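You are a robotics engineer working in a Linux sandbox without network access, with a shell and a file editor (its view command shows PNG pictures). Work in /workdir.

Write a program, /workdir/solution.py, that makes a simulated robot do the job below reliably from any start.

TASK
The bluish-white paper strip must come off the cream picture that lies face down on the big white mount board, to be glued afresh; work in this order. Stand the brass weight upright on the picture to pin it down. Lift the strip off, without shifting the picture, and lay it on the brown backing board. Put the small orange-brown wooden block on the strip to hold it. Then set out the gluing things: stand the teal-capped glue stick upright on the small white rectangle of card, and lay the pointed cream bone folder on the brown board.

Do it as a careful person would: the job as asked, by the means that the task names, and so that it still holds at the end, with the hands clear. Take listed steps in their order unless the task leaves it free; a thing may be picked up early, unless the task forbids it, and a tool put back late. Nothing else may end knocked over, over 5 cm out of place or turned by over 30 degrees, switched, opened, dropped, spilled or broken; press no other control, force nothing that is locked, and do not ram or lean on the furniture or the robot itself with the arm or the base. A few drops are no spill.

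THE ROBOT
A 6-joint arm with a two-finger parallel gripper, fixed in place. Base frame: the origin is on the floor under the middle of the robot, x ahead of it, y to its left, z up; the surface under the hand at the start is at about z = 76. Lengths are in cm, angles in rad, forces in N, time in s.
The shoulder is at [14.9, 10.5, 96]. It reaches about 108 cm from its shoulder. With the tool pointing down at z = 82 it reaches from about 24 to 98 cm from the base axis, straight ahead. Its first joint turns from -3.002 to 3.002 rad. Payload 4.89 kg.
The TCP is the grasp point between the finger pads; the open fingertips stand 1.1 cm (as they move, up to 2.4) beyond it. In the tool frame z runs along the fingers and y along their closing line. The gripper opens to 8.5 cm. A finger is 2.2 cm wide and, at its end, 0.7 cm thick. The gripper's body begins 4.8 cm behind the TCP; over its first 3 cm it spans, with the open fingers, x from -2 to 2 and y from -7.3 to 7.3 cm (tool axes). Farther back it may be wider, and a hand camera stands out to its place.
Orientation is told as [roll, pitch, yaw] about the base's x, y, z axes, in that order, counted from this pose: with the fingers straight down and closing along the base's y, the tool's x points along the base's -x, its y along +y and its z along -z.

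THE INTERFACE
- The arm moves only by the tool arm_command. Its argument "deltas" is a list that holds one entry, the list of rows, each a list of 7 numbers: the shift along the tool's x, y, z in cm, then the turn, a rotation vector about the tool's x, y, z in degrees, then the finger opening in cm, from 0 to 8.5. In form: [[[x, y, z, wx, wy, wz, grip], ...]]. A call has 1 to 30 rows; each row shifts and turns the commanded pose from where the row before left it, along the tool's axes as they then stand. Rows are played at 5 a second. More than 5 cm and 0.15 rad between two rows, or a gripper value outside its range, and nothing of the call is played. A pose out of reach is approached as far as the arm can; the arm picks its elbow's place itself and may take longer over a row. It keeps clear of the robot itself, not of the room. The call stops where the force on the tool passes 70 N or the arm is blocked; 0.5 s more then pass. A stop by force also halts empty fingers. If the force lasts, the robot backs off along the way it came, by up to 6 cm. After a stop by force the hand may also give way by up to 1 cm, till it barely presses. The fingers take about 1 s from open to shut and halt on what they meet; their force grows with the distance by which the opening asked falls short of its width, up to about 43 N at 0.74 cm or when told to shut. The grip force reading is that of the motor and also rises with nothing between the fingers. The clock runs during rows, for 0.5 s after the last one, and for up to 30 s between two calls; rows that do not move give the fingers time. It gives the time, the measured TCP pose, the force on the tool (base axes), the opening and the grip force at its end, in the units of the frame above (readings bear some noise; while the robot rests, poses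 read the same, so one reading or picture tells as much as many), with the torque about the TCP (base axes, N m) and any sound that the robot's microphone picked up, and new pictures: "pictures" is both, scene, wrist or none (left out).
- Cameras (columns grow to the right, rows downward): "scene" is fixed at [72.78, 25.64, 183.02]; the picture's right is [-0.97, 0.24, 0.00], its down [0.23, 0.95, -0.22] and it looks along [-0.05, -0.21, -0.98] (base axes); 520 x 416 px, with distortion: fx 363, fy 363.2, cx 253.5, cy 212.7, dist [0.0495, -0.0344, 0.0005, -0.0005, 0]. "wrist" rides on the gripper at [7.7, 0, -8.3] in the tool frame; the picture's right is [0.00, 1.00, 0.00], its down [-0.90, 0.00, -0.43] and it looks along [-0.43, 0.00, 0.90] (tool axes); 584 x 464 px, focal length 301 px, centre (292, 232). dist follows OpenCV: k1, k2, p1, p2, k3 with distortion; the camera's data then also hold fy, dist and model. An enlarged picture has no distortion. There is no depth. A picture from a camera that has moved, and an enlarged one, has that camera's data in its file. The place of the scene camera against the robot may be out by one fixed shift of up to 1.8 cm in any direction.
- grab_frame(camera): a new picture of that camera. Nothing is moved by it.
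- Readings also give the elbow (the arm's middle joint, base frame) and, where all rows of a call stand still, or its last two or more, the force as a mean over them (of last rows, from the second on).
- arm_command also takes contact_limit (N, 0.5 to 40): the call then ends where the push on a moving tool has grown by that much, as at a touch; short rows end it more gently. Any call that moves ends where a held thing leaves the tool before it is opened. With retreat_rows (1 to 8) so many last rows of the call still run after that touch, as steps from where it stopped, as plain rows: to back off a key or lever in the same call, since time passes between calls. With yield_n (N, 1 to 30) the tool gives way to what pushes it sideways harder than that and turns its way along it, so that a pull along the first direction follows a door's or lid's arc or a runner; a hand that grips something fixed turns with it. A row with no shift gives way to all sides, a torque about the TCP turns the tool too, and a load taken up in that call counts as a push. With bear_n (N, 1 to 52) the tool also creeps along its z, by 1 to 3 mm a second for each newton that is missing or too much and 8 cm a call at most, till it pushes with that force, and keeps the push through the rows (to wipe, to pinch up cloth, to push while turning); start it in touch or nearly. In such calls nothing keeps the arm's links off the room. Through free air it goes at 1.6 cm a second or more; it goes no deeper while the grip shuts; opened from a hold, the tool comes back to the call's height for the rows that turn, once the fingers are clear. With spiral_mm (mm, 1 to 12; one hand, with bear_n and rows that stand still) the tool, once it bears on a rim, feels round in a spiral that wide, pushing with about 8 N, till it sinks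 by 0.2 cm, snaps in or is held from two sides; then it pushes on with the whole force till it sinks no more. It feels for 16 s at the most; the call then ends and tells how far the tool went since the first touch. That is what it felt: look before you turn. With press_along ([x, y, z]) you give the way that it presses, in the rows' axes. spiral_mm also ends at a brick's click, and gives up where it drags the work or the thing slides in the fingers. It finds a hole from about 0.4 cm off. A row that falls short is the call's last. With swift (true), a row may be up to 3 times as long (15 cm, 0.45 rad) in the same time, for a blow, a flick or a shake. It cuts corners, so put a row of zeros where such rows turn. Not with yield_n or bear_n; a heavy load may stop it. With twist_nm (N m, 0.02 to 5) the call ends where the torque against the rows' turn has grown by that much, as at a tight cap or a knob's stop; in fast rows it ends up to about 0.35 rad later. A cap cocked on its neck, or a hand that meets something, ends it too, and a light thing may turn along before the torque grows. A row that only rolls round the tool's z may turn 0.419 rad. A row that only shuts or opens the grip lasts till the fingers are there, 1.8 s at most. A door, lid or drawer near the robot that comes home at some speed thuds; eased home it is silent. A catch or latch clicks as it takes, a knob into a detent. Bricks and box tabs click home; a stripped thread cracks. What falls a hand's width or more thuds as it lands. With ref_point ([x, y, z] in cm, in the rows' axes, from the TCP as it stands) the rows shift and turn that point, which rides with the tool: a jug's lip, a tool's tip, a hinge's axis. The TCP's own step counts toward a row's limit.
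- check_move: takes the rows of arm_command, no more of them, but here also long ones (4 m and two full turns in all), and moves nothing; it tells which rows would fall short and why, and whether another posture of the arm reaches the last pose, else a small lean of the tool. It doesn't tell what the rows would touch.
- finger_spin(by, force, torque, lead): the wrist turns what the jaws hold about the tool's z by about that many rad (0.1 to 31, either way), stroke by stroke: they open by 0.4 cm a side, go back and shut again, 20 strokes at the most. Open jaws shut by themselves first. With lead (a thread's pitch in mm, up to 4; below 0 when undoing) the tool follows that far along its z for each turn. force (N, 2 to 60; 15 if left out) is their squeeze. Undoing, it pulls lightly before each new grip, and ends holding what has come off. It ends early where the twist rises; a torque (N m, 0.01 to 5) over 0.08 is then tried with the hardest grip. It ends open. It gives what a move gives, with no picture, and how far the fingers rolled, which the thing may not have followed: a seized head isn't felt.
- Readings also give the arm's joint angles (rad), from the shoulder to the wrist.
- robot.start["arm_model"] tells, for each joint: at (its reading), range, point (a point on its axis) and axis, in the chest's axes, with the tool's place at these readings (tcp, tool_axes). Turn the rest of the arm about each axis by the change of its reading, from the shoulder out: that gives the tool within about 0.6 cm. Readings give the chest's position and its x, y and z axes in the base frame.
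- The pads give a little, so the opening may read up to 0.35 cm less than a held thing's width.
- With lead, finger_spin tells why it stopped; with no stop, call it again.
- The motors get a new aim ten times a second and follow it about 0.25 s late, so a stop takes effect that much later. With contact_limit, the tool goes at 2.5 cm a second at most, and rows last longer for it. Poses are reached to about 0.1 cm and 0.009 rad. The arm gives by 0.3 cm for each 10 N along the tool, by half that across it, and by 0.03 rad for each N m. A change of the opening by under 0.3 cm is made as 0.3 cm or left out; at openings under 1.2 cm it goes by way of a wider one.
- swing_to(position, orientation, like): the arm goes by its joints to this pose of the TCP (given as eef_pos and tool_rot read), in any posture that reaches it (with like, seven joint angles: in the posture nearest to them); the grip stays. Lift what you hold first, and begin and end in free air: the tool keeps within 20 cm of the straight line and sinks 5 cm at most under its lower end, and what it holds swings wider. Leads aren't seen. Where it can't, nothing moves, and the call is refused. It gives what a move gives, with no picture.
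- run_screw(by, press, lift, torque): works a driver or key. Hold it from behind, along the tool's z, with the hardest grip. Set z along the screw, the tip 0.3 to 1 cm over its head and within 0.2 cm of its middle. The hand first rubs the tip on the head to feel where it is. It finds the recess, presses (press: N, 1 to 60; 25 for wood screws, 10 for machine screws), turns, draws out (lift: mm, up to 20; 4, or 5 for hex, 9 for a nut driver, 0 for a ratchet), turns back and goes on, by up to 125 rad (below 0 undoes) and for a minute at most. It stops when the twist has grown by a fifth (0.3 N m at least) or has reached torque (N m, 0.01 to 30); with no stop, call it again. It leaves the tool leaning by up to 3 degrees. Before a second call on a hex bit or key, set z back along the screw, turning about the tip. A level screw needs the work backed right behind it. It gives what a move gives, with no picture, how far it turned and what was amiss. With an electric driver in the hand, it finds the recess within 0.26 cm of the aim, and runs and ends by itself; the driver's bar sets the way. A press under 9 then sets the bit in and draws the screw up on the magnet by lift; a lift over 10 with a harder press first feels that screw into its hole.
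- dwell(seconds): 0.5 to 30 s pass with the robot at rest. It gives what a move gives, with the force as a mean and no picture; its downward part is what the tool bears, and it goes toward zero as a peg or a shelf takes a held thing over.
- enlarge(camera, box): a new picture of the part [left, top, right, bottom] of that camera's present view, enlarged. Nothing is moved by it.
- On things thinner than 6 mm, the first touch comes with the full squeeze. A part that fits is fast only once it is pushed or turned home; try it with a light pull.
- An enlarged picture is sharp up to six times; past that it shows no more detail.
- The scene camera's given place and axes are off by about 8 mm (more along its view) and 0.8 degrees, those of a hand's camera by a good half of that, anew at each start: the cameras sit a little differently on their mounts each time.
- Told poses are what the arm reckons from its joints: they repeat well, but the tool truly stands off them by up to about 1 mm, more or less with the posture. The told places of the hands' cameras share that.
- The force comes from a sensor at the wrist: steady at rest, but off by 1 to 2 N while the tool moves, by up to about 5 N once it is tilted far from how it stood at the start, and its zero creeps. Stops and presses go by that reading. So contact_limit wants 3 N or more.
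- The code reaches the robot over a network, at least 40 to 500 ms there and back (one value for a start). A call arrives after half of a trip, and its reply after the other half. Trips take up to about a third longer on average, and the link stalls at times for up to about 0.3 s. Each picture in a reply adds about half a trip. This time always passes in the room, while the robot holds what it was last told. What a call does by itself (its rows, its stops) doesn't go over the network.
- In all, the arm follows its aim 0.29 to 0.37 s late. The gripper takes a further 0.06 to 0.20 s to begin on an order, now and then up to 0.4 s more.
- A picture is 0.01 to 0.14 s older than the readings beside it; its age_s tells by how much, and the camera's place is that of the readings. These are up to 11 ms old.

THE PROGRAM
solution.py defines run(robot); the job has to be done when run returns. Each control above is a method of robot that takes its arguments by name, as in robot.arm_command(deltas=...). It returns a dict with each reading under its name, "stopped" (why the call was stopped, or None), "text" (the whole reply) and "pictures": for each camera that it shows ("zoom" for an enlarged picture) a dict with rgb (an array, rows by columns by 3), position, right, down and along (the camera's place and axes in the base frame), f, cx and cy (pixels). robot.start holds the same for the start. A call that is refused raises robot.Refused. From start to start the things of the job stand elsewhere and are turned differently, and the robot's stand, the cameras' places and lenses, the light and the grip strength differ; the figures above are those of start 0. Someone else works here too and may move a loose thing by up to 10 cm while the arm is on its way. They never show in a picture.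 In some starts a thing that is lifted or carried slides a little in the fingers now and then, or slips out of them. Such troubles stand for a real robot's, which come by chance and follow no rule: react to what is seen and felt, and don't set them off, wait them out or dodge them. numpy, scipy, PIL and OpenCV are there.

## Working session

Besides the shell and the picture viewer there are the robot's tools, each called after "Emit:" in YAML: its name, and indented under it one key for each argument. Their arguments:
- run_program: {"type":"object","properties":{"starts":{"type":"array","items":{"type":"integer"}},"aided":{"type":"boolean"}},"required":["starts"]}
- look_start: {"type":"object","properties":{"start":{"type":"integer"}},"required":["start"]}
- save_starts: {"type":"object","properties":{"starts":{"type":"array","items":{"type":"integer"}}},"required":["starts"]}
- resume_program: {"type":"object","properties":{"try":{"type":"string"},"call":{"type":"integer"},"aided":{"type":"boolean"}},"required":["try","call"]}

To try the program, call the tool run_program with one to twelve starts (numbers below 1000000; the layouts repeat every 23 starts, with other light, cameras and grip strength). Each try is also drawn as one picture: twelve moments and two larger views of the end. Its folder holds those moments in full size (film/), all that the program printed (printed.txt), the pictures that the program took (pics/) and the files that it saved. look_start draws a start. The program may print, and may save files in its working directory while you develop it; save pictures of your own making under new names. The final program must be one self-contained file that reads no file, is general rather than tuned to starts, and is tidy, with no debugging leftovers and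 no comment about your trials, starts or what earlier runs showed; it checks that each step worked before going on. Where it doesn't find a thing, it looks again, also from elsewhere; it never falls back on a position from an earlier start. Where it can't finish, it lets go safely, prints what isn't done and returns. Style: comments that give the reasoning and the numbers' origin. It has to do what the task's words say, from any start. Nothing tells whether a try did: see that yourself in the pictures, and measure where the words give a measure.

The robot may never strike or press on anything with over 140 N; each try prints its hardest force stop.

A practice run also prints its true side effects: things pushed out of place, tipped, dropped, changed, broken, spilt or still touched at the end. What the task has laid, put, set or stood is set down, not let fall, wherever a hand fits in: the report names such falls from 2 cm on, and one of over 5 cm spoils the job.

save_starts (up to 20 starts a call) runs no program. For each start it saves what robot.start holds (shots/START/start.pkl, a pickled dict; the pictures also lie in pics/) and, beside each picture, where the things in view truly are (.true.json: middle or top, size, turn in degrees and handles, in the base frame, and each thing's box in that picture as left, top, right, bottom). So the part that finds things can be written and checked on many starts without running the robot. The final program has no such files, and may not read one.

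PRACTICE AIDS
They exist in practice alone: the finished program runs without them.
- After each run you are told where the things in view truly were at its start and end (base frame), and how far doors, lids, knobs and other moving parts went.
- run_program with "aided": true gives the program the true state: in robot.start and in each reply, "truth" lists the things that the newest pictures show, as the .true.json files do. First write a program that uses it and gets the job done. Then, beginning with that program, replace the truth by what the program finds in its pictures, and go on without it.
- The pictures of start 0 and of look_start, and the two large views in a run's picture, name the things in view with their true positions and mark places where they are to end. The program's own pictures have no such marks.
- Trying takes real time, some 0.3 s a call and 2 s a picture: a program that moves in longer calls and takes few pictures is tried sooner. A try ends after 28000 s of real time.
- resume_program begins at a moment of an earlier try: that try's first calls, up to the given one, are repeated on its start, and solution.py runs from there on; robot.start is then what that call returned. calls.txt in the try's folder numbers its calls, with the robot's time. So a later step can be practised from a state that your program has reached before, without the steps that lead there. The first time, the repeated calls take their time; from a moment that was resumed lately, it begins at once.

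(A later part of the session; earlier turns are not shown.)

```bash
cd /workdir && sed -n '/^move_strip/,$p' runs/013_start3/log.txt | cut -c1-220 | head -70
```

```text
move_strip
locate board
   #30 t68 n15 [87.37, 26.59, 101.09] [0.0, -0.15, 0.32] F [0.8, -0.4, 0.3] w 8.53 gf 0.1   
snap
  view 8 board(90.6,28.0) s0.96 e0.10
locate strip
   #32 t75 n23 [75.17, -47.77, 100.8] [0.0, 0.0, -0.61] F [0.4, -0.4, 0.0] w 8.53 gf 0.0   
snap
  view 9 mount(87.4,-21.9) s0.89 e0.06|strip(75.4,-47.9) s0.73 e25.90|weight(86.9,-22.5) s0.50 e0.70
best_grasp   
  grasp [75.43, -47.85, 78.4] yaw -1.54 lean 0.00 cost 0.00 room 5.9
   #34 t78 n8 [75.35, -47.85, 94.41] [-0.0, 0.0, -1.54] F [0.3, -0.8, 0.2] w 8.53 gf 0.1   
snap
  view 10 strip(75.5,-47.8) s0.72 e25.87
pinch 
   #36 t81 n1 [75.35, -47.86, 94.44] [-0.0, 0.0, -1.54] F [0.6, -1.0, 0.1] w 4.25 gf 0.1   
   #37 t86 n15 [75.52, -47.86, 83.98] [-0.0, 0.0, -1.54] F [0.2, -0.3, 0.4] w 4.25 gf 0.1 {'contact_limit': 6}  
   #38 t88 n10 [75.51, -47.87, 79.16] [0.0, -0.0, -1.53] F [0.3, -0.9, 1.2] w 4.25 gf 0.1 {'contact_limit': 6}  
   #39 t90 n18 [75.51, -47.88, 79.15] [0.0, -0.0, -1.53] F [0.5, -0.9, 1.3] w 4.25 gf 0.5 {'contact_limit': 3} stopped in row 4: the force on the tool changed by as much as was asked; the commanded pos 
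   #40 t91 n4 [75.52, -47.88, 79.11] [0.01, -0.01, -1.53] F [-0.5, -0.1, 4.5] w 4.25 gf 0.0 {'bear_n': 5}  
      T eraser [79.4, -45.7, 77.1] 76.0 tilt 90
   #41 t96 n11 [75.56, -47.91, 78.64] [0.0, -0.0, -1.53] F [-0.9, 0.8, 6.2] w 0.0 gf 27.2 {'bear_n': 5}  
   #42 t97 n1 [75.56, -47.91, 78.64] [0.0, -0.0, -1.53] F [-1.0, 0.9, 6.4] w 0.0 gf 26.9   
let_go 
   #43 t99 n2 [75.56, -47.91, 78.65] [0.0, -0.0, -1.53] F [0.3, 0.2, 0.3] w 4.2 gf 0.0   
   #44 t100 n3 [75.55, -47.91, 83.71] [0.0, -0.0, -1.53] F [0.2, 0.0, 0.2] w 4.2 gf 0.1   
   #45 t101 n2 [75.52, -47.88, 90.44] [0.0, -0.0, -1.53] F [0.1, 0.0, -0.3] w 4.2 gf 0.1   
locate strip
   #46 t104 n8 [75.55, -47.82, 101.03] [0.0, 0.0, -0.61] F [0.2, -0.3, -0.1] w 8.47 gf 0.1   
snap
  view 11 mount(87.5,-21.9) s0.88 e0.14|strip(75.6,-47.9) s0.72 e25.86
best_grasp   
  grasp [75.62, -47.86, 78.4] yaw -1.54 lean 0.00 cost 0.00 room 5.7
   #48 t107 n8 [75.55, -47.87, 94.46] [-0.0, 0.0, -1.54] F [0.4, 0.0, 0.8] w 8.47 gf 0.0   
snap
  view 12 strip(75.6,-47.8) s0.72 e25.84
pinch 
   #50 t109 n1 [75.55, -47.87, 94.48] [-0.0, 0.0, -1.54] F [0.4, -0.1, 0.3] w 4.25 gf 0.1   
   #51 t114 n15 [75.54, -47.92, 83.99] [-0.0, 0.0, -1.54] F [-0.1, -0.3, 0.3] w 4.25 gf 0.0 {'contact_limit': 6}  
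   #52 t117 n10 [75.65, -47.87, 79.19] [-0.0, 0.0, -1.53] F [-0.1, -0.2, 0.8] w 4.25 gf 0.1 {'contact_limit': 6}  
   #53 t120 n18 [75.64, -47.87, 78.49] [-0.0, 0.0, -1.53] F [-0.5, 0.2, 0.9] w 4.25 gf 0.1 {'contact_limit': 3} stopped in row 10: the force on the tool changed by as much as was asked; the commanded po 
   #54 t121 n4 [75.65, -47.87, 78.48] [-0.0, 0.0, -1.53] F [-1.1, 0.9, 6.3] w 4.25 gf 0.3 {'bear_n': 5}  
   #55 t130 n11 [75.66, -47.91, 78.64] [0.0, 0.0, -1.53] F [-0.7, 0.5, 4.4] w 0.0 gf 26.9 {'bear_n': 5}  
   #56 t131 n1 [75.66, -47.91, 78.64] [0.0, 0.0, -1.53] F [-1.1, 0.3, 4.2] w 0.0 gf 27.0   
let_go 
   #57 t133 n2 [75.66, -47.91, 78.65] [0.0, 0.0, -1.53] F [0.1, -0.3, 0.3] w 4.2 gf 0.0   
   #58 t134 n3 [75.62, -47.89, 83.75] [0.0, 0.0, -1.53] F [0.1, -0.1, 0.4] w 4.2 gf 0.0   
   #59 t135 n2 [75.73, -47.8, 90.5] [0.0, 0.0, -1.53] F [0.1, -0.6, 0.2] w 4.2 gf 0.1   
locate strip
   #60 t137 n8 [75.5, -47.84, 100.96] [-0.0, -0.0, -0.6] F [0.0, 0.3, 0.0] w 8.53 gf 0.1   
snap
  view 13 mount(87.5,-21.9) s0.88 e0.14|strip(75.6,-47.9) s0.72 e25.88
best_grasp   
  grasp [75.63, -47.88, 78.4] yaw -1.54 lean 0.00 cost 0.00 room 5.9
   #62 t141 n8 [75.6, -47.86, 94.46] [-0.0, 0.0, -1.54] F [-0.1, 0.1, 0.5] w 8.53 gf 0.0   
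snap
  view 14 strip(75.6,-47.8) s0.72 e25.84
pinch 
   #64 t143 n1 [75.6, -47.87, 94.47] [-0.0, 0.0, -1.54] F [0.0, 0.3, 0.3] w 4.15 gf 0.0   
   #65 t148 n15 [75.65, -47.85, 83.97] [0.01, -0.0, -1.54] F [0.2, 0.0, 0.4] w 4.15 gf 0.0 {'contact_limit': 6}  
   #66 t151 n10 [75.67, -47.9, 79.24] [-0.0, 0.0, -1.54] F [0.1, -0.1, 0.7] w 4.15 gf 0.2 {'contact_limit': 6}  
   #67 t154 n18 [75.67, -47.89, 78.5] [-0.0, 0.0, -1.54] F [-0.1, 0.3, 0.5] w 4.15 gf 0.1 {'contact_limit': 3} stopped in row 10: the force on the tool changed by as much as was asked; the commanded po 
   #68 t155 n4 [75.67, -47.89, 78.48] [-0.0, 0.0, -1.54] F [-1.2, 0.9, 4.2] w 4.2 gf 1.0 {'bear_n': 5}  
   #69 t158 n11 [75.64, -47.87, 78.64] [0.0, 0.0, -1.54] F [-1.1, 0.7, 6.1] w 0.0 gf 27.4 {'bear_n': 5}  
   #70 t159 n1 [75.64, -47.87, 78.64] [0.0, 0.0, -1.54] F [-1.2, 0.7, 6.5] w 0.0 gf 27.7   
let_go 
   #71 t161 n2 [75.64, -47.87, 78.65] [-0.0, 0.0, -1.54] F [-0.1, 0.0, 0.3] w 4.2 gf 0.0   
   #72 t163 n3 [75.61, -47.86, 83.75] [-0.0, 0.0, -1.54] F [0.0, 0.0, 0.2] w 4.2 gf 0.0   
   #73 t164 n2 [75.69, -47.95, 90.54] [0.0, 0.0, -1.54] F [-0.1, 0.1, 0.4] w 4.2 gf 0.0   
locate strip
```

View /workdir/runs/013_start3/film.png

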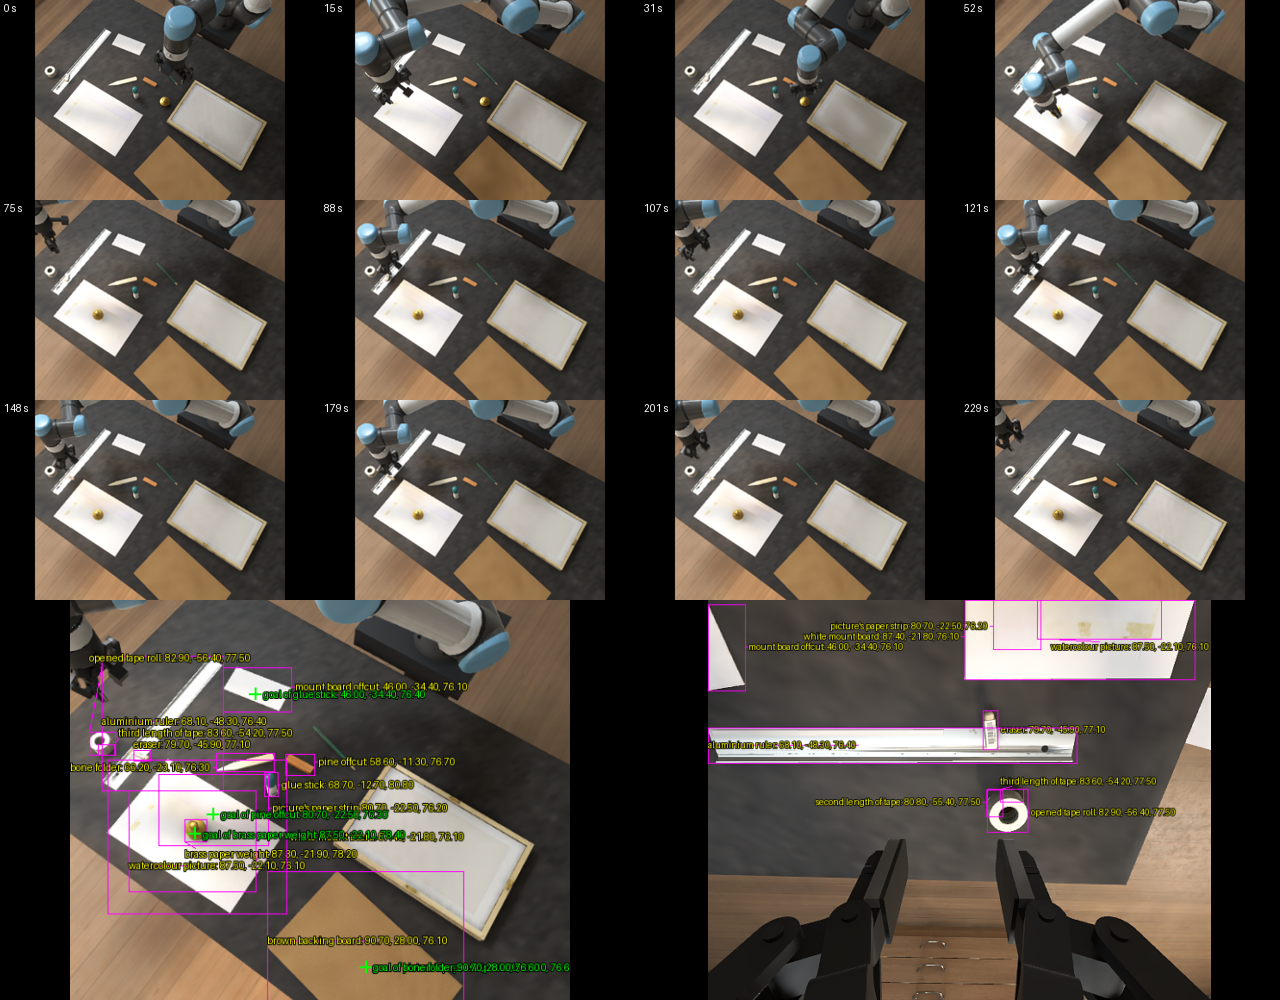

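```bash
cd /workdir && for s in 1 2 3 4 5 6 7 8; do echo "== $s"; grep -E "view [0-5] |fix" runs/013_start$s/log.txt | cut -c1-260; done; ls runs/013_start3/pics | head -20; cat tmp/mont.py
```

```text
== 1
  view 0 mount(87.9,-27.1) s0.98 e0.59
  view 1 mount(87.8,-26.4) s0.97 e0.58
  view 2 mount(87.2,-27.1) s0.98 e0.35
  fix [0.14, -0.42, -0.67] [-0.04, 0.03, 0.09] [-0.01, 0.23, 1.4]
  view 3 folder(60.4,-40.6) s0.84 e0.74|mount(87.4,-26.8) s0.99 e0.02
  view 4 block(58.8,-21.2) s0.96 e0.18|card(54.9,-32.2) s0.92 e0.15|folder(59.5,-41.1) s0.90 e0.30|glue(59.9,-14.0) s0.00 e0.35|mount(87.2,-26.9) s0.97 e0.20|weight(57.8,-6.6) s0.97 e0.08
  view 5 glue(60.2,-13.8) s0.00 e0.64|weight(57.8,-6.6) s0.93 e0.11
== 2
  view 0 mount(92.6,-21.8) s0.94 e0.22
  view 1 mount(92.5,-21.8) s0.95 e0.08
  view 2 mount(92.7,-22.1) s0.92 e0.40
  fix [-0.02, -0.09, 0.26] [0.03, -0.22, 0.33] [0.68, -0.32, -0.15]
  view 3 block(75.7,-18.1) s0.97 e0.15|folder(76.7,-32.9) s0.84 e0.20|mount(92.5,-21.9) s0.98 e0.14|weight(81.4,2.0) s0.90 e0.24
  view 4 block(75.7,-18.0) s0.80 e0.13|board(92.3,25.0) s0.98 e0.23|mount(92.5,-21.8) s0.94 e0.11|strip(85.8,-22.6) s0.94 e0.13|weight(81.4,2.0) s0.97 e0.25
  view 5 block(75.6,-17.3) s0.83 e0.66|strip(85.7,-22.6) s0.95 e0.12|weight(81.4,2.0) s0.99 e0.17
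== 3
  view 0 mount(87.3,-22.3) s0.86 e0.54
  view 1 mount(87.9,-22.0) s0.88 e0.54
  view 2 mount(86.9,-23.6) s0.90 e1.91
  fix [0.42, -0.12, 0.69] [0.06, 0.22, 0.09] [-0.84, 0.01, 1.82]
  view 3 mount(87.5,-21.9) s0.97 e0.13
  view 4 block(58.6,-11.3) s0.96 e0.02|folder(66.2,-23.2) s0.82 e0.09|glue(69.2,-13.3) s0.00 e0.78|mount(87.2,-21.8) s0.92 e0.21|weight(63.6,1.2) s0.93 e0.08
  view 5 block(58.5,-11.0) s1.00 e0.28|weight(63.5,1.2) s0.96 e0.14
== 4
  view 0 mount(52.3,-22.9) s0.97 e0.48
  view 1 mount(52.1,-23.2) s0.96 e0.53
  view 2 mount(52.6,-22.8) s0.93 e0.39
  fix [-0.06, -0.02, -0.15] [-0.42, -0.26, 0.11] [2.53, -0.17, 1.4]
  view 3 block(77.5,-33.8) s0.61 e0.58|folder(73.5,-20.0) s0.84 e0.29|glue(67.8,-35.4) s0.00 e0.56|mount(52.4,-23.1) s0.98 e0.22|weight(51.8,-45.1) s0.78 e0.35
  view 4 block(77.7,-33.5) s0.61 e0.53|board(47.7,-71.5) s0.97 e0.42|glue(67.6,-35.8) s0.00 e0.12|strip(59.1,-22.4) s0.95 e0.21|weight(51.9,-45.0) s0.97 e0.29
  view 5 glue(67.5,-35.9) s0.00 e0.12|weight(52.0,-45.0) s0.97 e0.23
== 5
  view 0 mount(87.3,-21.7) s0.91 e0.15
  view 1 mount(87.3,-21.8) s0.93 e0.08
  view 2 mount(87.5,-21.8) s0.96 e0.13
  fix [-0.07, -0.14, 0.6] [-0.19, 0.25, -1.04] [-0.26, -0.98, -0.18]
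  view 3 folder(72.1,-34.4) s0.80 e0.23|mount(87.4,-21.7) s0.99 e0.14
  view 4 block(59.4,-12.7) s0.86 e0.25|card(57.6,-29.9) s0.64 e2.84|folder(72.4,-34.3) s0.85 e0.53|glue(61.2,-21.9) s0.00 e0.61|mount(87.6,-21.4) s0.94 e0.48|strip(80.9,-22.1) s0.89 e0.40|weight(63.5,-3.5) s0.93 e0.10
  view 5 block(59.5,-12.7) s0.82 e0.27|weight(63.5,-3.4) s0.94 e0.09
== 6
  view 0 mount(56.4,-25.8) s0.97 e0.55
  view 1 mount(56.8,-25.3) s0.98 e0.59
  view 2 mount(55.9,-25.5) s0.97 e0.40
  fix [0.14, -0.37, -0.15] [-0.13, 0.34, 0.21] [-1.19, 0.07, -0.91]
  view 3 folder(84.6,-32.1) s0.84 e0.16
  view 4 block(49.8,-51.1) s0.95 e0.12|card(78.4,-45.3) s0.96 e0.19|folder(85.0,-32.3) s0.82 e0.53|glue(57.5,-62.9) s0.00 e0.33|weight(65.4,-49.8) s0.87 e0.17
  view 5 block(50.1,-50.9) s0.86 e0.42|card(78.5,-45.3) s0.97 e0.22|folder(85.2,-32.3) s0.83 e0.66|glue(57.6,-62.9) s0.00 e0.31|weight(65.4,-49.8) s0.76 e0.19
== 7
  view 0 mount(87.0,-26.9) s0.91 e0.39
  view 1 mount(87.4,-27.2) s0.86 e0.42
  view 2 mount(87.2,-26.7) s0.96 e0.17
  fix [0.26, 0.08, 0.49] [-0.18, -0.09, -0.13] [1.1, 0.35, -1.31]
  view 3 folder(68.3,-38.4) s0.82 e0.33|glue(72.7,-17.2) s0.00 e0.46|mount(87.4,-26.9) s1.00 e0.08
  view 4 glue(72.6,-17.5) s0.00 e0.53|mount(87.6,-26.7) s0.90 e0.19|weight(67.3,-3.0) s0.96 e0.04
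  view 5 block(49.9,-25.9) s0.69 e1.76|glue(73.0,-18.7) s0.00 e1.79|weight(67.3,-3.1) s0.89 e0.06
== 8
  view 0 mount(58.3,-18.2) s0.94 e0.70
  view 1 mount(57.6,-17.7) s0.93 e0.48
  view 2 mount(58.1,-19.2) s0.91 e1.08
  fix [-0.43, -0.36, 0.14] [0.25, -0.02, 0.02] [0.17, -0.93, 0.32]
  view 3 block(74.3,-7.2) s0.86 e0.36|card(88.2,-17.5) s0.97 e0.21|folder(87.7,-2.7) s0.87 e0.24
  view 4 card(88.1,-17.4) s0.98 e0.15|glue(75.1,-32.1) s0.00 e0.23|weight(72.5,-43.8) s0.96 e0.21
  view 5 glue(75.2,-31.9) s0.00 e0.47|weight(72.6,-43.8) s0.98 e0.24
000_scene.json
000_scene.png
000_wrist.json
000_wrist.png
002_wrist.json
002_wrist.png
005_wrist.json
005_wrist.png
008_wrist.json
008_wrist.png
009_scene.json
009_scene.png
011_wrist.json
011_wrist.png
014_wrist.json
014_wrist.png
016_wrist.json
016_wrist.png
027_wrist.json
027_wrist.png
import sys
from PIL import Image, ImageDraw
out=sys.argv[1]; cols=int(sys.argv[2]); sc=float(sys.argv[3]); fs=sys.argv[4:]
ims=[Image.open(f).convert('RGB') for f in fs]
W=int(max(i.width for i in ims)*sc);H=int(max(i.height for i in ims)*sc)
m=Image.new('RGB',(W*cols,H*((len(ims)+cols-1)//cols)))
for k,(i,f) in enumerate(zip(ims,fs)):
    i=i.resize((int(i.width*sc),int(i.height*sc)),Image.LANCZOS); ImageDraw.Draw(i).text((3,3),'/'.join(f.split('/')[-3:])[-40:],fill=(255,0,255))
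    m.paste(i,((k%cols)*W,(k//cols)*H))
m.save(out)
```

```bash
cd /workdir && python3 tmp/mont.py tmp/a.png 3 0.8 runs/013_start3/pics/00[258]_wrist.png runs/013_start6/pics/00[258]_wrist.png runs/013_start8/pics/00[258]_wrist.png
```

```text
(no output)
```

View /workdir/tmp/a.png

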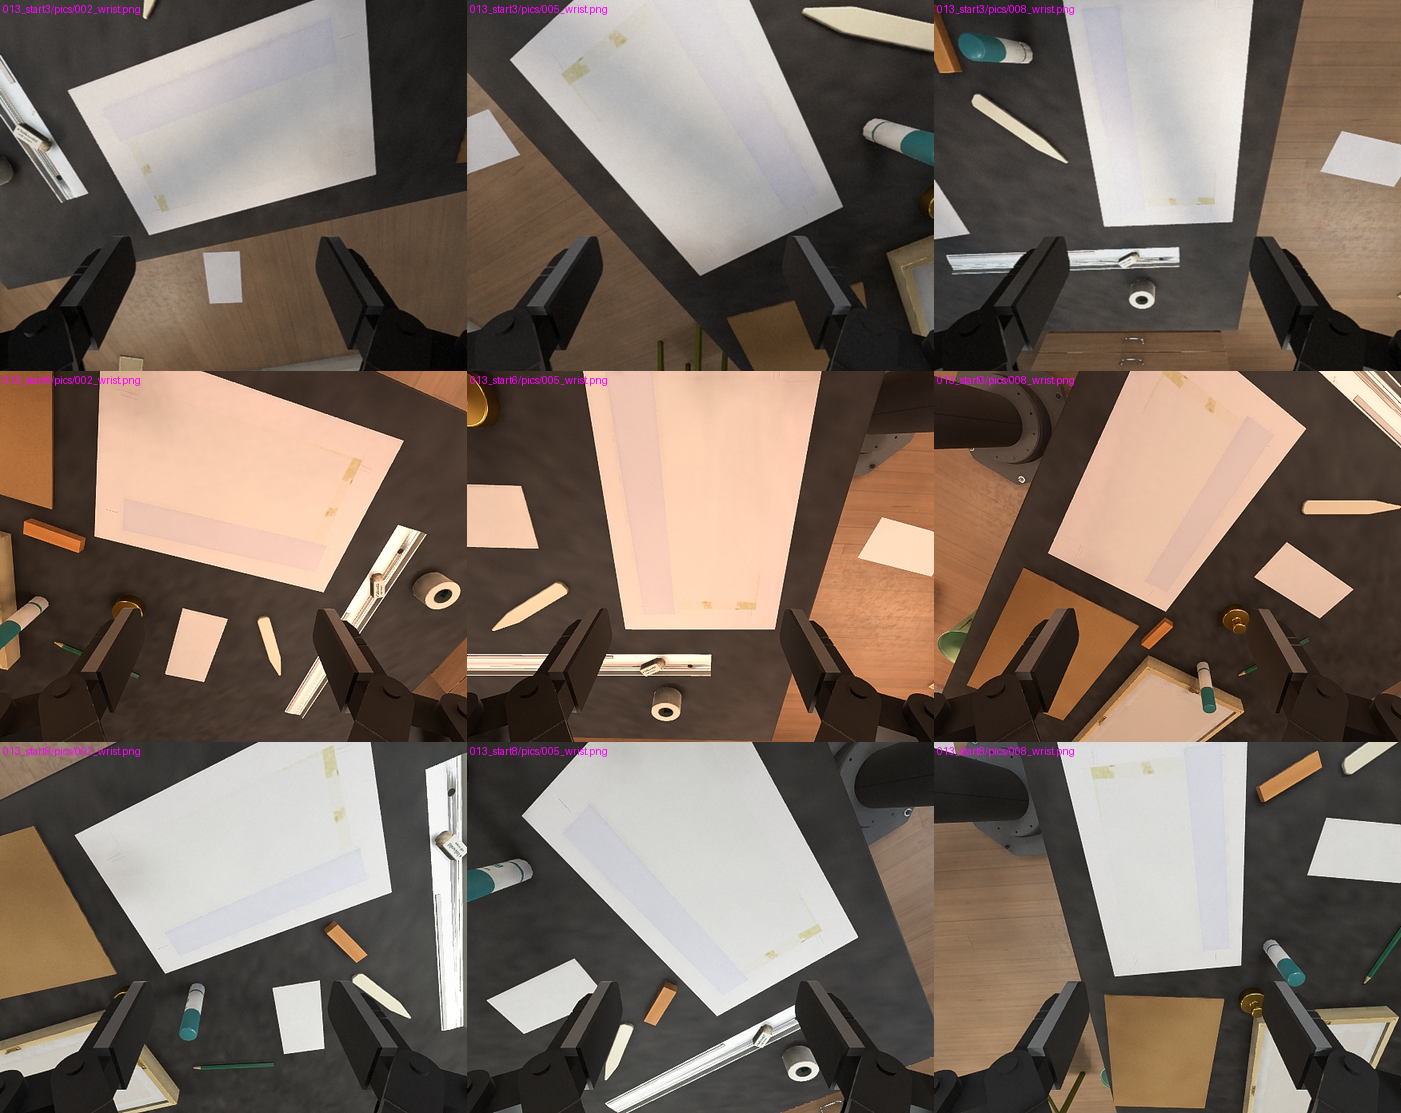

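```bash
cd /workdir && sed -n '/^lay_folder/,$p' runs/013_start1/log.txt | cut -c1-200 | head -90
```

```text
lay_folder
locate folder
   #101 t232 n4 [59.78, -41.02, 101.04] [0.0, 0.0, -0.65] F [-0.6, -0.1, -0.4] w 8.51 gf 0.1   
snap
  view 23 card(55.1,-32.3) s0.90 e0.13|folder(59.7,-40.9) s0.83 e0.02|glue(55.0,-31.6) s0.00 e0.46|mount(87.5,-30.1) s0.79 e3.29|weight(86.5,-27.1) s0.76 e0.90
best_grasp   
  grasp [59.71, -40.92, 78.54] yaw 0.21 lean 0.00 cost 0.00 room 2.1
   #103 t236 n8 [59.75, -40.93, 90.44] [0.0, 0.0, 0.21] F [0.0, -0.1, 0.4] w 8.51 gf 0.0   
snap
  view 24 card(55.1,-32.3) s0.87 e0.10|folder(59.7,-40.9) s0.84 e0.04|glue(54.9,-31.3) s0.00 e0.73
pick  
   #105 t239 n1 [59.76, -40.92, 90.45] [0.0, 0.0, 0.21] F [-0.4, -0.2, 0.0] w 4.05 gf 0.1   
   #106 t242 n10 [59.61, -40.85, 83.89] [-0.0, 0.0, 0.21] F [-0.2, -0.3, 0.0] w 4.05 gf 0.1 {'contact_limit': 6}  
   #107 t245 n9 [59.78, -40.85, 79.55] [-0.0, 0.0, 0.21] F [-0.4, -0.4, -0.1] w 4.05 gf 0.0 {'contact_limit': 6}  
   #108 t249 n20 [59.76, -40.84, 78.19] [-0.0, 0.0, 0.21] F [0.1, 0.1, 0.3] w 4.05 gf 0.3 {'contact_limit': 3} stopped in row 18: the force on the tool changed by as much as was asked; the commanded p
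   #109 t250 n1 [59.78, -40.84, 78.45] [-0.0, 0.0, 0.21] F [-0.2, -0.4, -0.6] w 4.05 gf 0.1   
   #110 t253 n6 [59.78, -40.84, 78.47] [-0.0, 0.0, 0.21] F [-0.3, -0.4, -0.3] w 2.2 gf 43.1   
carry    board 
      T bone folder [59.7, -40.9, 81.8] -168.0 tilt 0
   #111 t254 n3 [59.77, -40.83, 83.95] [-0.0, 0.0, 0.21] F [-0.2, 0.0, -0.3] w 2.2 gf 43.8   
      T bone folder [59.7, -41.0, 76.3] -169.0 tilt 0
   #112 t255 n2 [59.79, -40.85, 90.52] [-0.0, 0.0, 0.21] F [-0.1, -0.2, -0.8] w 0.0 gf 20.4  stopped in row 2: the held thing left the tool; the commanded pose is now the measured one 
let_go 
   #113 t257 n2 [59.79, -40.85, 90.53] [-0.0, 0.0, 0.21] F [-0.4, -0.3, -0.8] w 4.0 gf 0.1   
locate folder
   #114 t260 n8 [59.68, -40.81, 101.01] [-0.0, -0.0, -0.65] F [-0.2, -0.4, -0.2] w 8.51 gf 0.0   
snap
  view 25 card(55.1,-32.3) s0.90 e0.14|folder(59.8,-41.0) s0.82 e0.11|glue(55.0,-31.6) s0.00 e0.44|mount(87.5,-30.1) s0.85 e3.29|weight(86.4,-27.1) s0.77 e1.03
best_grasp   
  grasp [59.8, -40.97, 78.54] yaw 0.19 lean 0.00 cost 0.00 room 2.2
   #116 t263 n8 [59.76, -41.0, 90.5] [0.01, 0.0, 0.19] F [-0.6, -0.3, -0.2] w 8.51 gf 0.0   
snap
  view 26 card(55.1,-32.3) s0.88 e0.09|folder(59.8,-40.9) s0.83 e0.11|glue(54.8,-31.3) s0.00 e0.74
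pick  
   #118 t266 n1 [59.78, -40.99, 90.5] [0.01, 0.0, 0.19] F [-0.8, -0.1, -0.2] w 3.96 gf 0.0   
   #119 t270 n10 [59.8, -40.99, 84.02] [-0.0, 0.0, 0.19] F [0.0, 0.1, -0.3] w 3.96 gf 0.1 {'contact_limit': 6}  
      T bone folder [51.2, -43.8, 76.3] -169.0 tilt 0
   #120 t272 n9 [59.82, -40.94, 79.54] [0.0, -0.0, 0.19] F [-0.1, 0.2, 0.1] w 3.96 gf 0.0 {'contact_limit': 6}  
   #121 t276 n20 [59.82, -40.93, 78.22] [0.0, -0.0, 0.19] F [-0.3, -0.3, 0.8] w 3.96 gf 0.1 {'contact_limit': 3} stopped in row 16: the force on the tool changed by as much as was asked; the commanded
   #122 t277 n1 [59.81, -40.94, 78.47] [0.01, -0.0, 0.19] F [-0.2, -0.5, 0.3] w 3.96 gf 0.1   
   #123 t280 n6 [59.81, -40.94, 78.48] [0.01, -0.0, 0.19] F [0.0, -0.7, 0.5] w 0.0 gf 35.4   
let_go 
   #124 t282 n2 [59.81, -40.94, 78.48] [0.01, -0.0, 0.19] F [-0.3, -0.5, 0.4] w 4.0 gf 0.0   
   #125 t284 n3 [59.78, -40.85, 84.0] [0.0, -0.0, 0.19] F [-0.4, 0.3, 0.0] w 4.0 gf 0.0   
   #126 t285 n2 [59.82, -40.92, 90.5] [0.0, -0.0, 0.19] F [-0.3, 0.0, -0.1] w 4.0 gf 0.1   
locate folder
   #127 t288 n8 [59.78, -40.88, 100.91] [-0.0, 0.0, -0.65] F [-0.6, -0.1, 0.0] w 8.51 gf 0.0   
snap
  view 27 card(55.1,-32.2) s0.89 e0.14|folder(51.3,-43.7) s0.82 e0.08|glue(55.0,-31.6) s0.00 e0.46|mount(87.5,-30.1) s0.85 e3.29|weight(86.3,-27.1) s0.78 e1.03
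   #129 t290 n3 [51.26, -43.83, 101.06] [0.0, -0.0, -0.77] F [0.3, 0.2, 0.1] w 8.51 gf 0.1   
snap
  view 28 card(55.1,-32.3) s0.87 e0.11|folder(51.3,-43.8) s0.82 e0.07|glue(55.3,-31.9) s0.00 e0.49|mount(87.7,-36.9) s0.66 e10.08|weight(85.5,-27.4) s0.84 e1.93
best_grasp   
  grasp [51.27, -43.79, 78.54] yaw 0.20 lean 0.00 cost 0.00 room 2.5
   #131 t294 n9 [51.3, -43.86, 90.47] [-0.0, 0.0, 0.2] F [-0.1, 0.1, 0.4] w 8.51 gf 0.1   
snap
  view 29 card(55.1,-32.3) s0.93 e0.09|folder(51.3,-43.7) s0.83 e0.09
pick  
   #133 t297 n1 [51.3, -43.86, 90.48] [-0.0, 0.0, 0.2] F [-0.1, 0.1, 0.3] w 4.05 gf 0.1   
   #134 t301 n10 [51.3, -43.79, 84.08] [0.0, -0.0, 0.2] F [-0.2, -0.2, 0.4] w 4.05 gf 0.1 {'contact_limit': 6}  
   #135 t303 n10 [51.36, -43.67, 79.55] [0.0, -0.0, 0.2] F [-0.1, -0.1, 0.1] w 4.05 gf 0.0 {'contact_limit': 6}  
   #136 t307 n20 [51.3, -43.68, 78.22] [0.0, -0.0, 0.2] F [0.1, -0.3, 0.4] w 4.07 gf 0.1 {'contact_limit': 3} stopped in row 16: the force on the tool changed by as much as was asked; the commanded po
   #137 t308 n1 [51.3, -43.68, 78.48] [0.0, -0.0, 0.2] F [0.0, -0.5, 0.1] w 4.05 gf 0.1   
   #138 t312 n6 [51.3, -43.68, 78.5] [0.0, -0.0, 0.2] F [0.0, -0.5, 0.3] w 2.2 gf 39.9   
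carry    board 
      T bone folder [51.2, -43.7, 81.8] -169.0 tilt 0
   #139 t313 n3 [51.29, -43.67, 83.93] [0.0, -0.0, 0.2] F [-0.4, -0.7, -0.2] w 2.2 gf 40.5   
      T bone folder [51.2, -43.7, 88.3] -169.0 tilt 0
   #140 t314 n2 [51.29, -43.67, 90.49] [0.0, -0.0, 0.2] F [-0.4, -0.3, -0.5] w 2.2 gf 39.6   
      T bone folder [86.0, 17.5, 88.1] -95.0 tilt 1
   #141 t320 n24 [86.0, 17.68, 90.24] [0.0, 0.0, 1.49] F [0.0, 0.1, -0.3] w 2.2 gf 39.3   
snap
  view 30 block(93.4,8.8) s0.97 e0.08|strip(94.0,16.5) s0.77 e1.47
locate board
      T bone folder [90.1, 16.4, 98.9] -169.0 tilt 9
   #143 t324 n11 [89.86, 16.31, 101.06] [0.0, -0.15, 0.2] F [0.0, -0.7, -0.8] w 2.2 gf 40.1   
snap
  view 31 block(93.4,8.8) s0.99 e0.08|board(93.6,17.0) s0.83 e0.05|strip(94.0,16.0) s0.65 e1.05
      T bone folder [88.5, 20.1, 76.6] -158.0 tilt 180
   #145 t328 n26 [89.0, 16.59, 97.33] [0.0, -0.12, 0.48] F [-0.5, -0.5, 0.2] w 0.0 gf 35.2 {'contact_limit': 6} stopped in row 6: the held thing left the tool; the commanded pose is now the measured o
let_go 
   #146 t330 n2 [88.97, 16.6, 97.33] [0.0, -0.12, 0.48] F [-0.4, -0.8, 0.4] w 4.0 gf 0.1   
locate folder
   #147 t332 n3 [86.15, 17.64, 101.01] [0.0, 0.0, 0.22] F [-0.1, -0.3, 0.6] w 8.51 gf 0.1   
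snap
  view 32 block(93.5,8.7) s0.96 e0.21|board(93.6,16.9) s0.75 e0.08|strip(94.0,15.9) s0.71 e0.94
   #150 t341 n30 [32.86, -39.91, 100.83] [0.0, -0.01, -0.98] F [0.0, -0.3, 0.0] w 8.51 gf 0.1   
   #151 t343 n3 [26.32, -39.78, 100.82] [0.0, -0.0, -1.1] F [-0.3, 0.1, 0.5] w 8.51 gf 0.1   
   #153 t350 n24 [40.35, 29.11, 101.11] [0.0, -0.0, 0.7] F [0.3, 0.1, 0.1] w 8.51 gf 0.0   
   #155 t356 n23 [84.46, -15.51, 101.22] [0.0, 0.0, -0.19] F [-0.5, -0.2, -0.5] w 8.51 gf 0.1   
```

View /workdir/runs/013_start1/film.png

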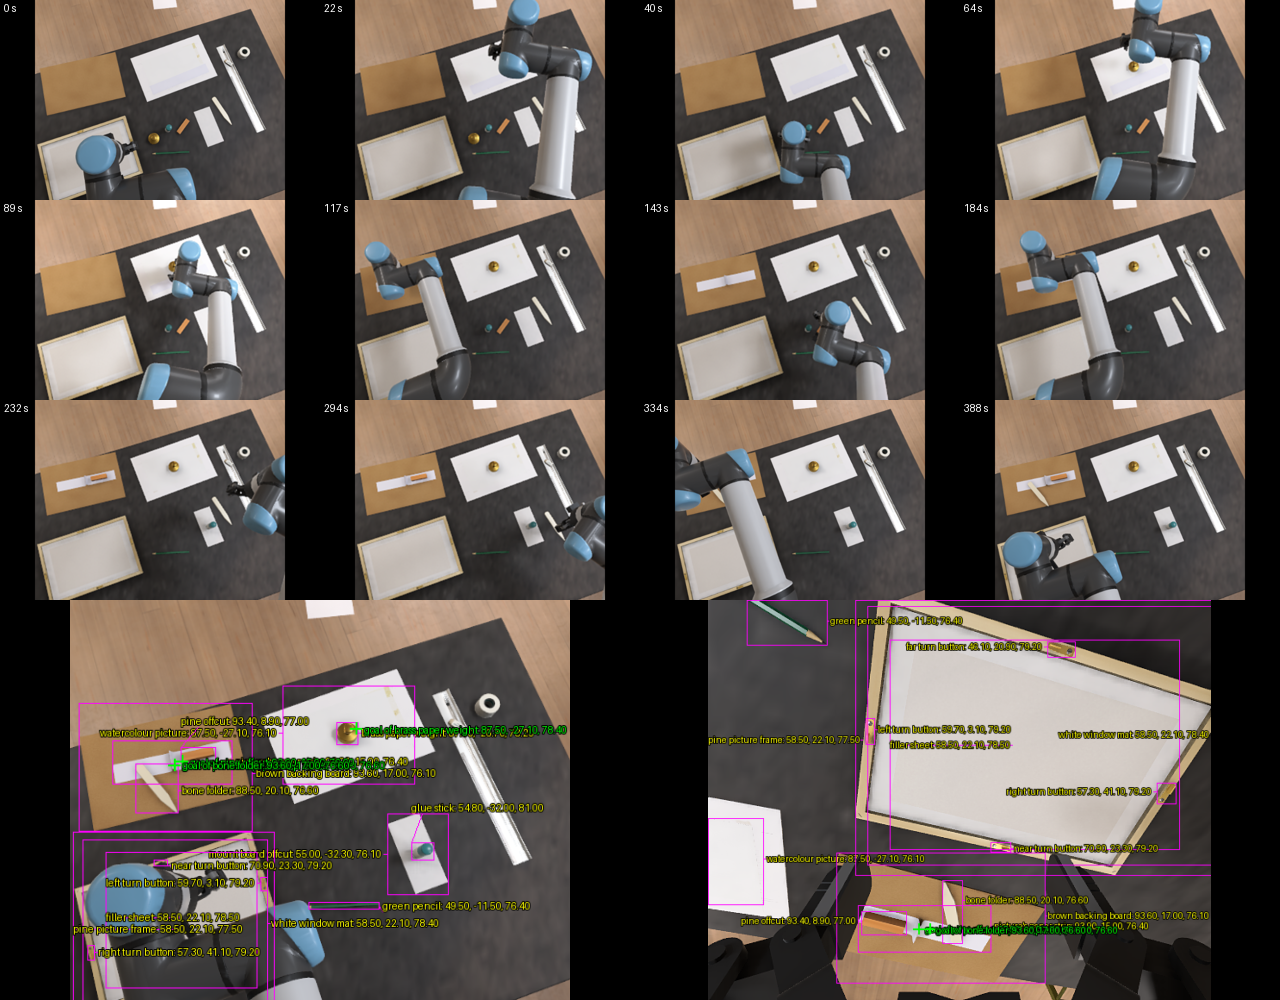

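```bash
cd /workdir && sed -n '/^stand_weight/,/^move_strip/p' runs/013_start5/log.txt | cut -c1-180 | sed -n '14,75p'
```

```text
  view 5 block(59.5,-12.7) s0.82 e0.27|weight(63.5,-3.4) s0.94 e0.09
pick  
   #14 t35 n1 [63.51, -3.47, 90.48] [0.01, -0.0, -0.26] F [0.5, 0.0, 0.7] w 6.85 gf 0.1   
   #15 t38 n10 [63.43, -3.45, 84.06] [-0.0, 0.0, -0.26] F [0.2, 0.0, 0.8] w 6.85 gf 0.1 {'contact_limit': 6}  
   #16 t41 n11 [63.39, -3.46, 78.56] [-0.0, 0.0, -0.26] F [0.2, -0.2, 0.7] w 6.85 gf 0.1 {'contact_limit': 6}  
   #17 t45 n6 [63.39, -3.47, 78.59] [-0.0, 0.0, -0.26] F [0.1, -2.1, 3.1] w 4.96 gf 40.9   
carry    mount 
   #18 t46 n3 [63.37, -3.44, 83.91] [0.0, 0.0, -0.26] F [0.0, 0.2, -0.2] w 3.68 gf 1.2  stopped in row 3: the held thing left the tool; the commanded pose is now the measured one 
   #19 t48 n2 [63.36, -3.41, 90.49] [0.0, 0.0, -0.26] F [-0.1, 0.3, 0.1] w 0.0 gf 32.4   
let_go 
   #20 t50 n2 [63.37, -3.43, 90.54] [-0.01, 0.0, -0.26] F [0.4, -0.2, 0.4] w 6.85 gf 0.0   
locate weight
   #21 t52 n3 [63.44, -3.47, 100.95] [0.0, 0.0, -0.06] F [-0.1, 0.1, 0.4] w 8.53 gf 0.0   
snap
  view 6 block(59.4,-12.7) s0.85 e0.23|card(57.2,-30.1) s0.65 e2.34|folder(72.4,-34.2) s0.82 e0.53|glue(61.4,-21.7) s0.00 e0.66|mount(87.6,-21.3) s0.99 e0.51|strip(80.8,-22.1) s0.9
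best_grasp   
  grasp [63.58, -3.35, 78.59] yaw 6.02 lean 0.00 cost 0.00 room 3.6
   #23 t55 n3 [63.69, -3.41, 90.57] [0.0, 0.0, -0.27] F [0.3, -0.1, 0.3] w 8.53 gf 0.0   
snap
  view 7 block(59.5,-12.7) s0.81 e0.26|weight(63.6,-3.4) s0.96 e0.09
pick  
   #25 t57 n1 [63.66, -3.4, 90.58] [0.0, 0.0, -0.27] F [0.1, 0.0, 0.5] w 6.85 gf 0.0   
   #26 t61 n10 [63.58, -3.39, 83.95] [-0.0, 0.0, -0.26] F [-0.1, -0.1, 0.5] w 6.85 gf 0.0 {'contact_limit': 6}  
   #27 t64 n11 [63.62, -3.41, 78.55] [0.0, -0.0, -0.26] F [0.1, 0.1, 0.6] w 6.85 gf 0.1 {'contact_limit': 6}  
   #28 t67 n6 [63.61, -3.37, 78.57] [0.0, -0.0, -0.26] F [0.6, -1.6, 0.4] w 4.91 gf 41.1   
carry    mount 
      T brass paper weight [63.5, -3.3, 83.6] 102.0 tilt 0
   #29 t69 n3 [63.57, -3.36, 83.95] [0.0, -0.0, -0.26] F [0.0, 0.4, -3.7] w 4.91 gf 40.8   
      T brass paper weight [63.5, -3.3, 90.2] 102.0 tilt 0
   #30 t70 n2 [63.63, -3.36, 90.54] [0.0, -0.0, -0.26] F [0.7, -0.3, -3.1] w 4.91 gf 41.0   
      T brass paper weight [87.5, -21.3, 90.1] 102.0 tilt 0
   #31 t73 n9 [87.61, -21.35, 90.46] [0.0, 0.0, -0.26] F [0.0, -0.2, -3.2] w 4.91 gf 41.2   
snap
  view 8 mount(87.4,-21.7) s0.95 e0.07|strip(80.7,-22.6) s0.94 e0.07
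      T brass paper weight [87.3, -21.6, 83.6] 102.0 tilt 0
   #33 t77 n10 [87.4, -21.69, 83.99] [0.0, 0.0, -0.26] F [-0.2, -0.2, -2.6] w 4.91 gf 41.0 {'contact_limit': 6}  
      T brass paper weight [87.4, -21.7, 80.1] 102.0 tilt 1
   #34 t80 n7 [87.46, -21.77, 80.5] [-0.01, -0.0, -0.27] F [-0.5, -0.5, -2.7] w 4.91 gf 41.0 {'contact_limit': 6}  
      T brass paper weight [87.4, -21.7, 78.3] 102.0 tilt 1
   #35 t85 n30 [87.46, -21.8, 78.62] [-0.01, -0.0, -0.27] F [-0.2, -0.8, -2.0] w 4.91 gf 40.7 {'contact_limit': 3} stopped in row 21: the force on the tool changed by as much as wa
let_go 
      T brass paper weight [87.4, -21.7, 78.2] 102.0 tilt 0
   #36 t86 n2 [87.46, -21.8, 78.62] [-0.01, -0.0, -0.27] F [0.0, -0.5, 0.8] w 6.8 gf 0.1   
   #37 t88 n3 [87.4, -21.76, 84.01] [-0.01, -0.0, -0.27] F [-0.1, -0.3, 0.3] w 6.8 gf 0.1   
   #38 t89 n2 [87.43, -21.84, 90.42] [-0.01, -0.0, -0.27] F [0.2, 0.0, 0.8] w 6.8 gf 0.0   
locate weight 
   #39 t91 n2 [87.6, -21.32, 95.49] [0.0, -0.0, -0.26] F [-0.1, 0.0, 0.0] w 8.48 gf 0.0   
snap
  view 9 folder(72.0,-33.0) s0.87 e1.32|mount(87.4,-21.8) s0.97 e0.03|strip(80.7,-22.6) s0.95 e0.06|weight(87.3,-21.7) s0.91 e0.07
move_strip
```

```bash
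cd /workdir && for s in 6 7; do sed -n '/^stand_weight/,/^move_strip/p' runs/013_start$s/log.txt | cut -c1-180 | sed -n '14,32p'; echo; done; grep -B3 -A3 "picture moved" runs/013_start[27]/log.txt | cut -c1-200 | head -60
```

```text
  view 5 block(50.1,-50.9) s0.86 e0.42|card(78.5,-45.3) s0.97 e0.22|folder(85.2,-32.3) s0.83 e0.66|glue(57.6,-62.9) s0.00 e0.31|weight(65.4,-49.8) s0.76 e0.19
pick  
   #14 t28 n1 [65.37, -49.82, 90.6] [0.0, -0.0, -0.53] F [0.2, 0.0, 0.2] w 6.84 gf 0.0   
      T brass paper weight [57.3, -53.0, 78.2] 180.0 tilt 0
   #15 t31 n10 [65.38, -49.82, 83.96] [0.0, 0.0, -0.53] F [0.3, 0.4, 0.1] w 6.84 gf 0.1 {'contact_limit': 6}  
   #16 t34 n11 [65.37, -49.83, 78.58] [-0.0, 0.01, -0.52] F [0.9, 0.4, 0.0] w 6.84 gf 0.1 {'contact_limit': 6}  
   #17 t38 n6 [65.37, -49.83, 78.59] [-0.0, 0.01, -0.52] F [0.7, 0.3, 0.1] w 0.0 gf 34.6   
let_go 
   #18 t40 n2 [65.37, -49.83, 78.59] [-0.0, 0.01, -0.52] F [0.8, 0.4, 0.1] w 6.84 gf 0.1   
   #19 t41 n3 [65.3, -49.8, 83.95] [-0.0, 0.0, -0.52] F [-0.1, 0.3, 0.0] w 6.84 gf 0.1   
   #20 t42 n2 [65.38, -49.81, 90.48] [-0.0, 0.0, -0.52] F [0.3, -0.9, 0.1] w 6.84 gf 0.1   
locate weight
   #21 t44 n4 [65.41, -49.85, 101.07] [0.0, 0.0, -0.7] F [0.1, -0.2, 0.0] w 8.51 gf 0.1   
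snap
  view 6 block(49.8,-51.1) s0.93 e0.14|card(78.4,-45.3) s0.99 e0.20|folder(85.1,-32.3) s0.81 e0.58|glue(57.5,-63.0) s0.00 e0.36|weight(57.4,-53.0) s0.95 e0.13
   #23 t46 n3 [57.37, -53.01, 100.96] [0.01, 0.0, -0.8] F [0.6, 0.3, 0.0] w 8.51 gf 0.0   
snap
  view 7 block(49.9,-51.2) s0.94 e0.07|card(78.5,-45.4) s0.97 e0.26|folder(85.2,-32.3) s0.93 e0.68|glue(57.8,-63.1) s0.00 e0.51|weight(57.5,-53.0) s0.89 e0.18
best_grasp   

  view 5 block(49.9,-25.9) s0.69 e1.76|glue(73.0,-18.7) s0.00 e1.79|weight(67.3,-3.1) s0.89 e0.06
pick  
   #14 t37 n1 [67.17, -3.09, 90.52] [-0.0, -0.0, -1.05] F [-0.2, -0.3, 0.1] w 6.84 gf 0.0   
      T brass paper weight [62.2, -2.7, 78.2] 46.0 tilt 0
   #15 t40 n10 [67.32, -2.94, 83.99] [0.0, 0.0, -1.05] F [-0.4, -0.1, 0.1] w 6.84 gf 0.0 {'contact_limit': 6}  
   #16 t43 n11 [67.34, -3.04, 79.7] [-0.0, 0.0, -1.05] F [0.0, -0.1, 2.0] w 6.84 gf 0.3 {'contact_limit': 6} stopped in row 11: the force on the tool changed by as much as was aske
let_go 
   #17 t45 n2 [67.33, -3.04, 79.72] [0.0, 0.0, -1.05] F [0.2, 0.0, 1.9] w 6.84 gf 0.2   
   #18 t46 n3 [67.33, -3.07, 83.98] [0.0, 0.0, -1.05] F [-0.2, 0.0, -0.4] w 6.84 gf 0.0   
   #19 t48 n2 [67.31, -3.05, 90.52] [-0.0, 0.0, -1.05] F [-0.2, -0.1, -0.2] w 6.84 gf 0.0   
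locate weight
   #20 t50 n9 [67.36, -3.09, 101.0] [-0.0, -0.0, -0.05] F [-0.4, 0.1, -0.6] w 8.51 gf 0.0   
snap
  view 6 glue(72.6,-17.5) s0.00 e0.48|mount(87.6,-26.7) s0.95 e0.20|weight(62.2,-2.8) s0.97 e0.07
best_grasp   
  grasp [62.23, -2.76, 78.59] yaw 4.97 lean 0.00 cost 0.00 room 2.6
   #22 t55 n11 [62.12, -2.7, 90.54] [-0.0, 0.01, -1.31] F [-0.4, -0.6, 0.4] w 8.51 gf 0.0   
snap
  view 7 card(59.8,-33.8) s0.97 e0.29|weight(62.2,-2.7) s0.92 e0.04

runs/013_start2/log.txt-      T brass paper weight [92.5, -21.8, 78.3] -163.0 tilt 0
runs/013_start2/log.txt-   #26 t62 n30 [92.58, -21.93, 78.58] [0.0, 0.0, -0.0] F [-1.2, -0.2, -1.8] w 4.99 gf 39.3 {'contact_limit': 3} stopped in row 23: the force on the tool changed by as much as w
runs/013_start2/log.txt-let_go 
runs/013_start2/log.txt:      picture moved [[101.5, -35.7, 76.2], [83.6, -8.3, 76.2]]
runs/013_start2/log.txt-   #27 t64 n2 [92.58, -21.93, 78.58] [0.0, 0.0, -0.0] F [-0.4, -0.6, 0.2] w 6.85 gf 0.0   
runs/013_start2/log.txt-   #28 t65 n3 [92.56, -21.96, 83.97] [-0.0, -0.0, -0.0] F [0.0, -0.5, -0.1] w 6.85 gf 0.1   
runs/013_start2/log.txt-   #29 t66 n2 [92.55, -21.9, 90.53] [0.0, 0.0, -0.0] F [-0.1, -0.3, -0.3] w 6.85 gf 0.1   
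--
runs/013_start2/log.txt-   #40 t89 n10 [85.79, -22.79, 79.15] [-0.0, -0.01, 0.1] F [0.1, -0.4, 0.6] w 4.19 gf 0.1 {'contact_limit': 6}  
runs/013_start2/log.txt-   #41 t91 n18 [85.76, -22.8, 78.52] [-0.0, -0.01, 0.1] F [-0.4, -0.5, 1.0] w 4.22 gf 0.4 {'contact_limit': 3} stopped in row 10: the force on the tool changed by as much as wa
runs/013_start2/log.txt-   #42 t93 n4 [85.77, -22.81, 78.51] [-0.0, -0.01, 0.1] F [-1.6, -0.2, 6.0] w 4.22 gf 0.3 {'bear_n': 5}  
runs/013_start2/log.txt:      picture moved [[101.7, -35.6, 76.2], [83.5, -8.4, 76.2]]
runs/013_start2/log.txt-   #43 t102 n11 [85.86, -22.79, 78.7] [-0.0, -0.0, 0.1] F [-0.4, 0.0, 5.6] w 0.16 gf 9.8 {'bear_n': 5}  
runs/013_start2/log.txt-   #44 t103 n1 [85.86, -22.79, 78.7] [-0.0, -0.0, 0.1] F [-0.7, 0.0, 5.4] w 0.16 gf 9.1   
runs/013_start2/log.txt-   #45 t105 n6 [85.79, -22.74, 81.42] [-0.0, -0.0, 0.1] F [0.3, -0.4, 0.2] w 0.16 gf 9.5   
--
runs/013_start7/log.txt-      T brass paper weight [88.0, -26.8, 78.3] 105.0 tilt 0
runs/013_start7/log.txt-   #34 t88 n30 [88.1, -26.79, 78.64] [0.0, -0.0, -0.26] F [-0.1, -0.4, -1.9] w 4.98 gf 38.9 {'contact_limit': 3} stopped in row 22: the force on the tool changed by as much as 
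runs/013_start7/log.txt-let_go 
runs/013_start7/log.txt:      picture moved [[96.7, -40.6, 76.2], [78.4, -13.5, 76.2]]
runs/013_start7/log.txt-   #35 t90 n2 [88.1, -26.78, 78.65] [0.0, -0.01, -0.26] F [-0.1, -0.2, 0.3] w 6.8 gf 0.1   
runs/013_start7/log.txt-   #36 t91 n3 [88.09, -26.78, 83.99] [0.0, -0.01, -0.26] F [0.0, -0.2, -0.5] w 6.8 gf 0.0   
runs/013_start7/log.txt-   #37 t93 n2 [88.07, -26.75, 90.5] [0.0, -0.01, -0.26] F [-0.2, -0.2, -0.4] w 6.8 gf 0.0   
```

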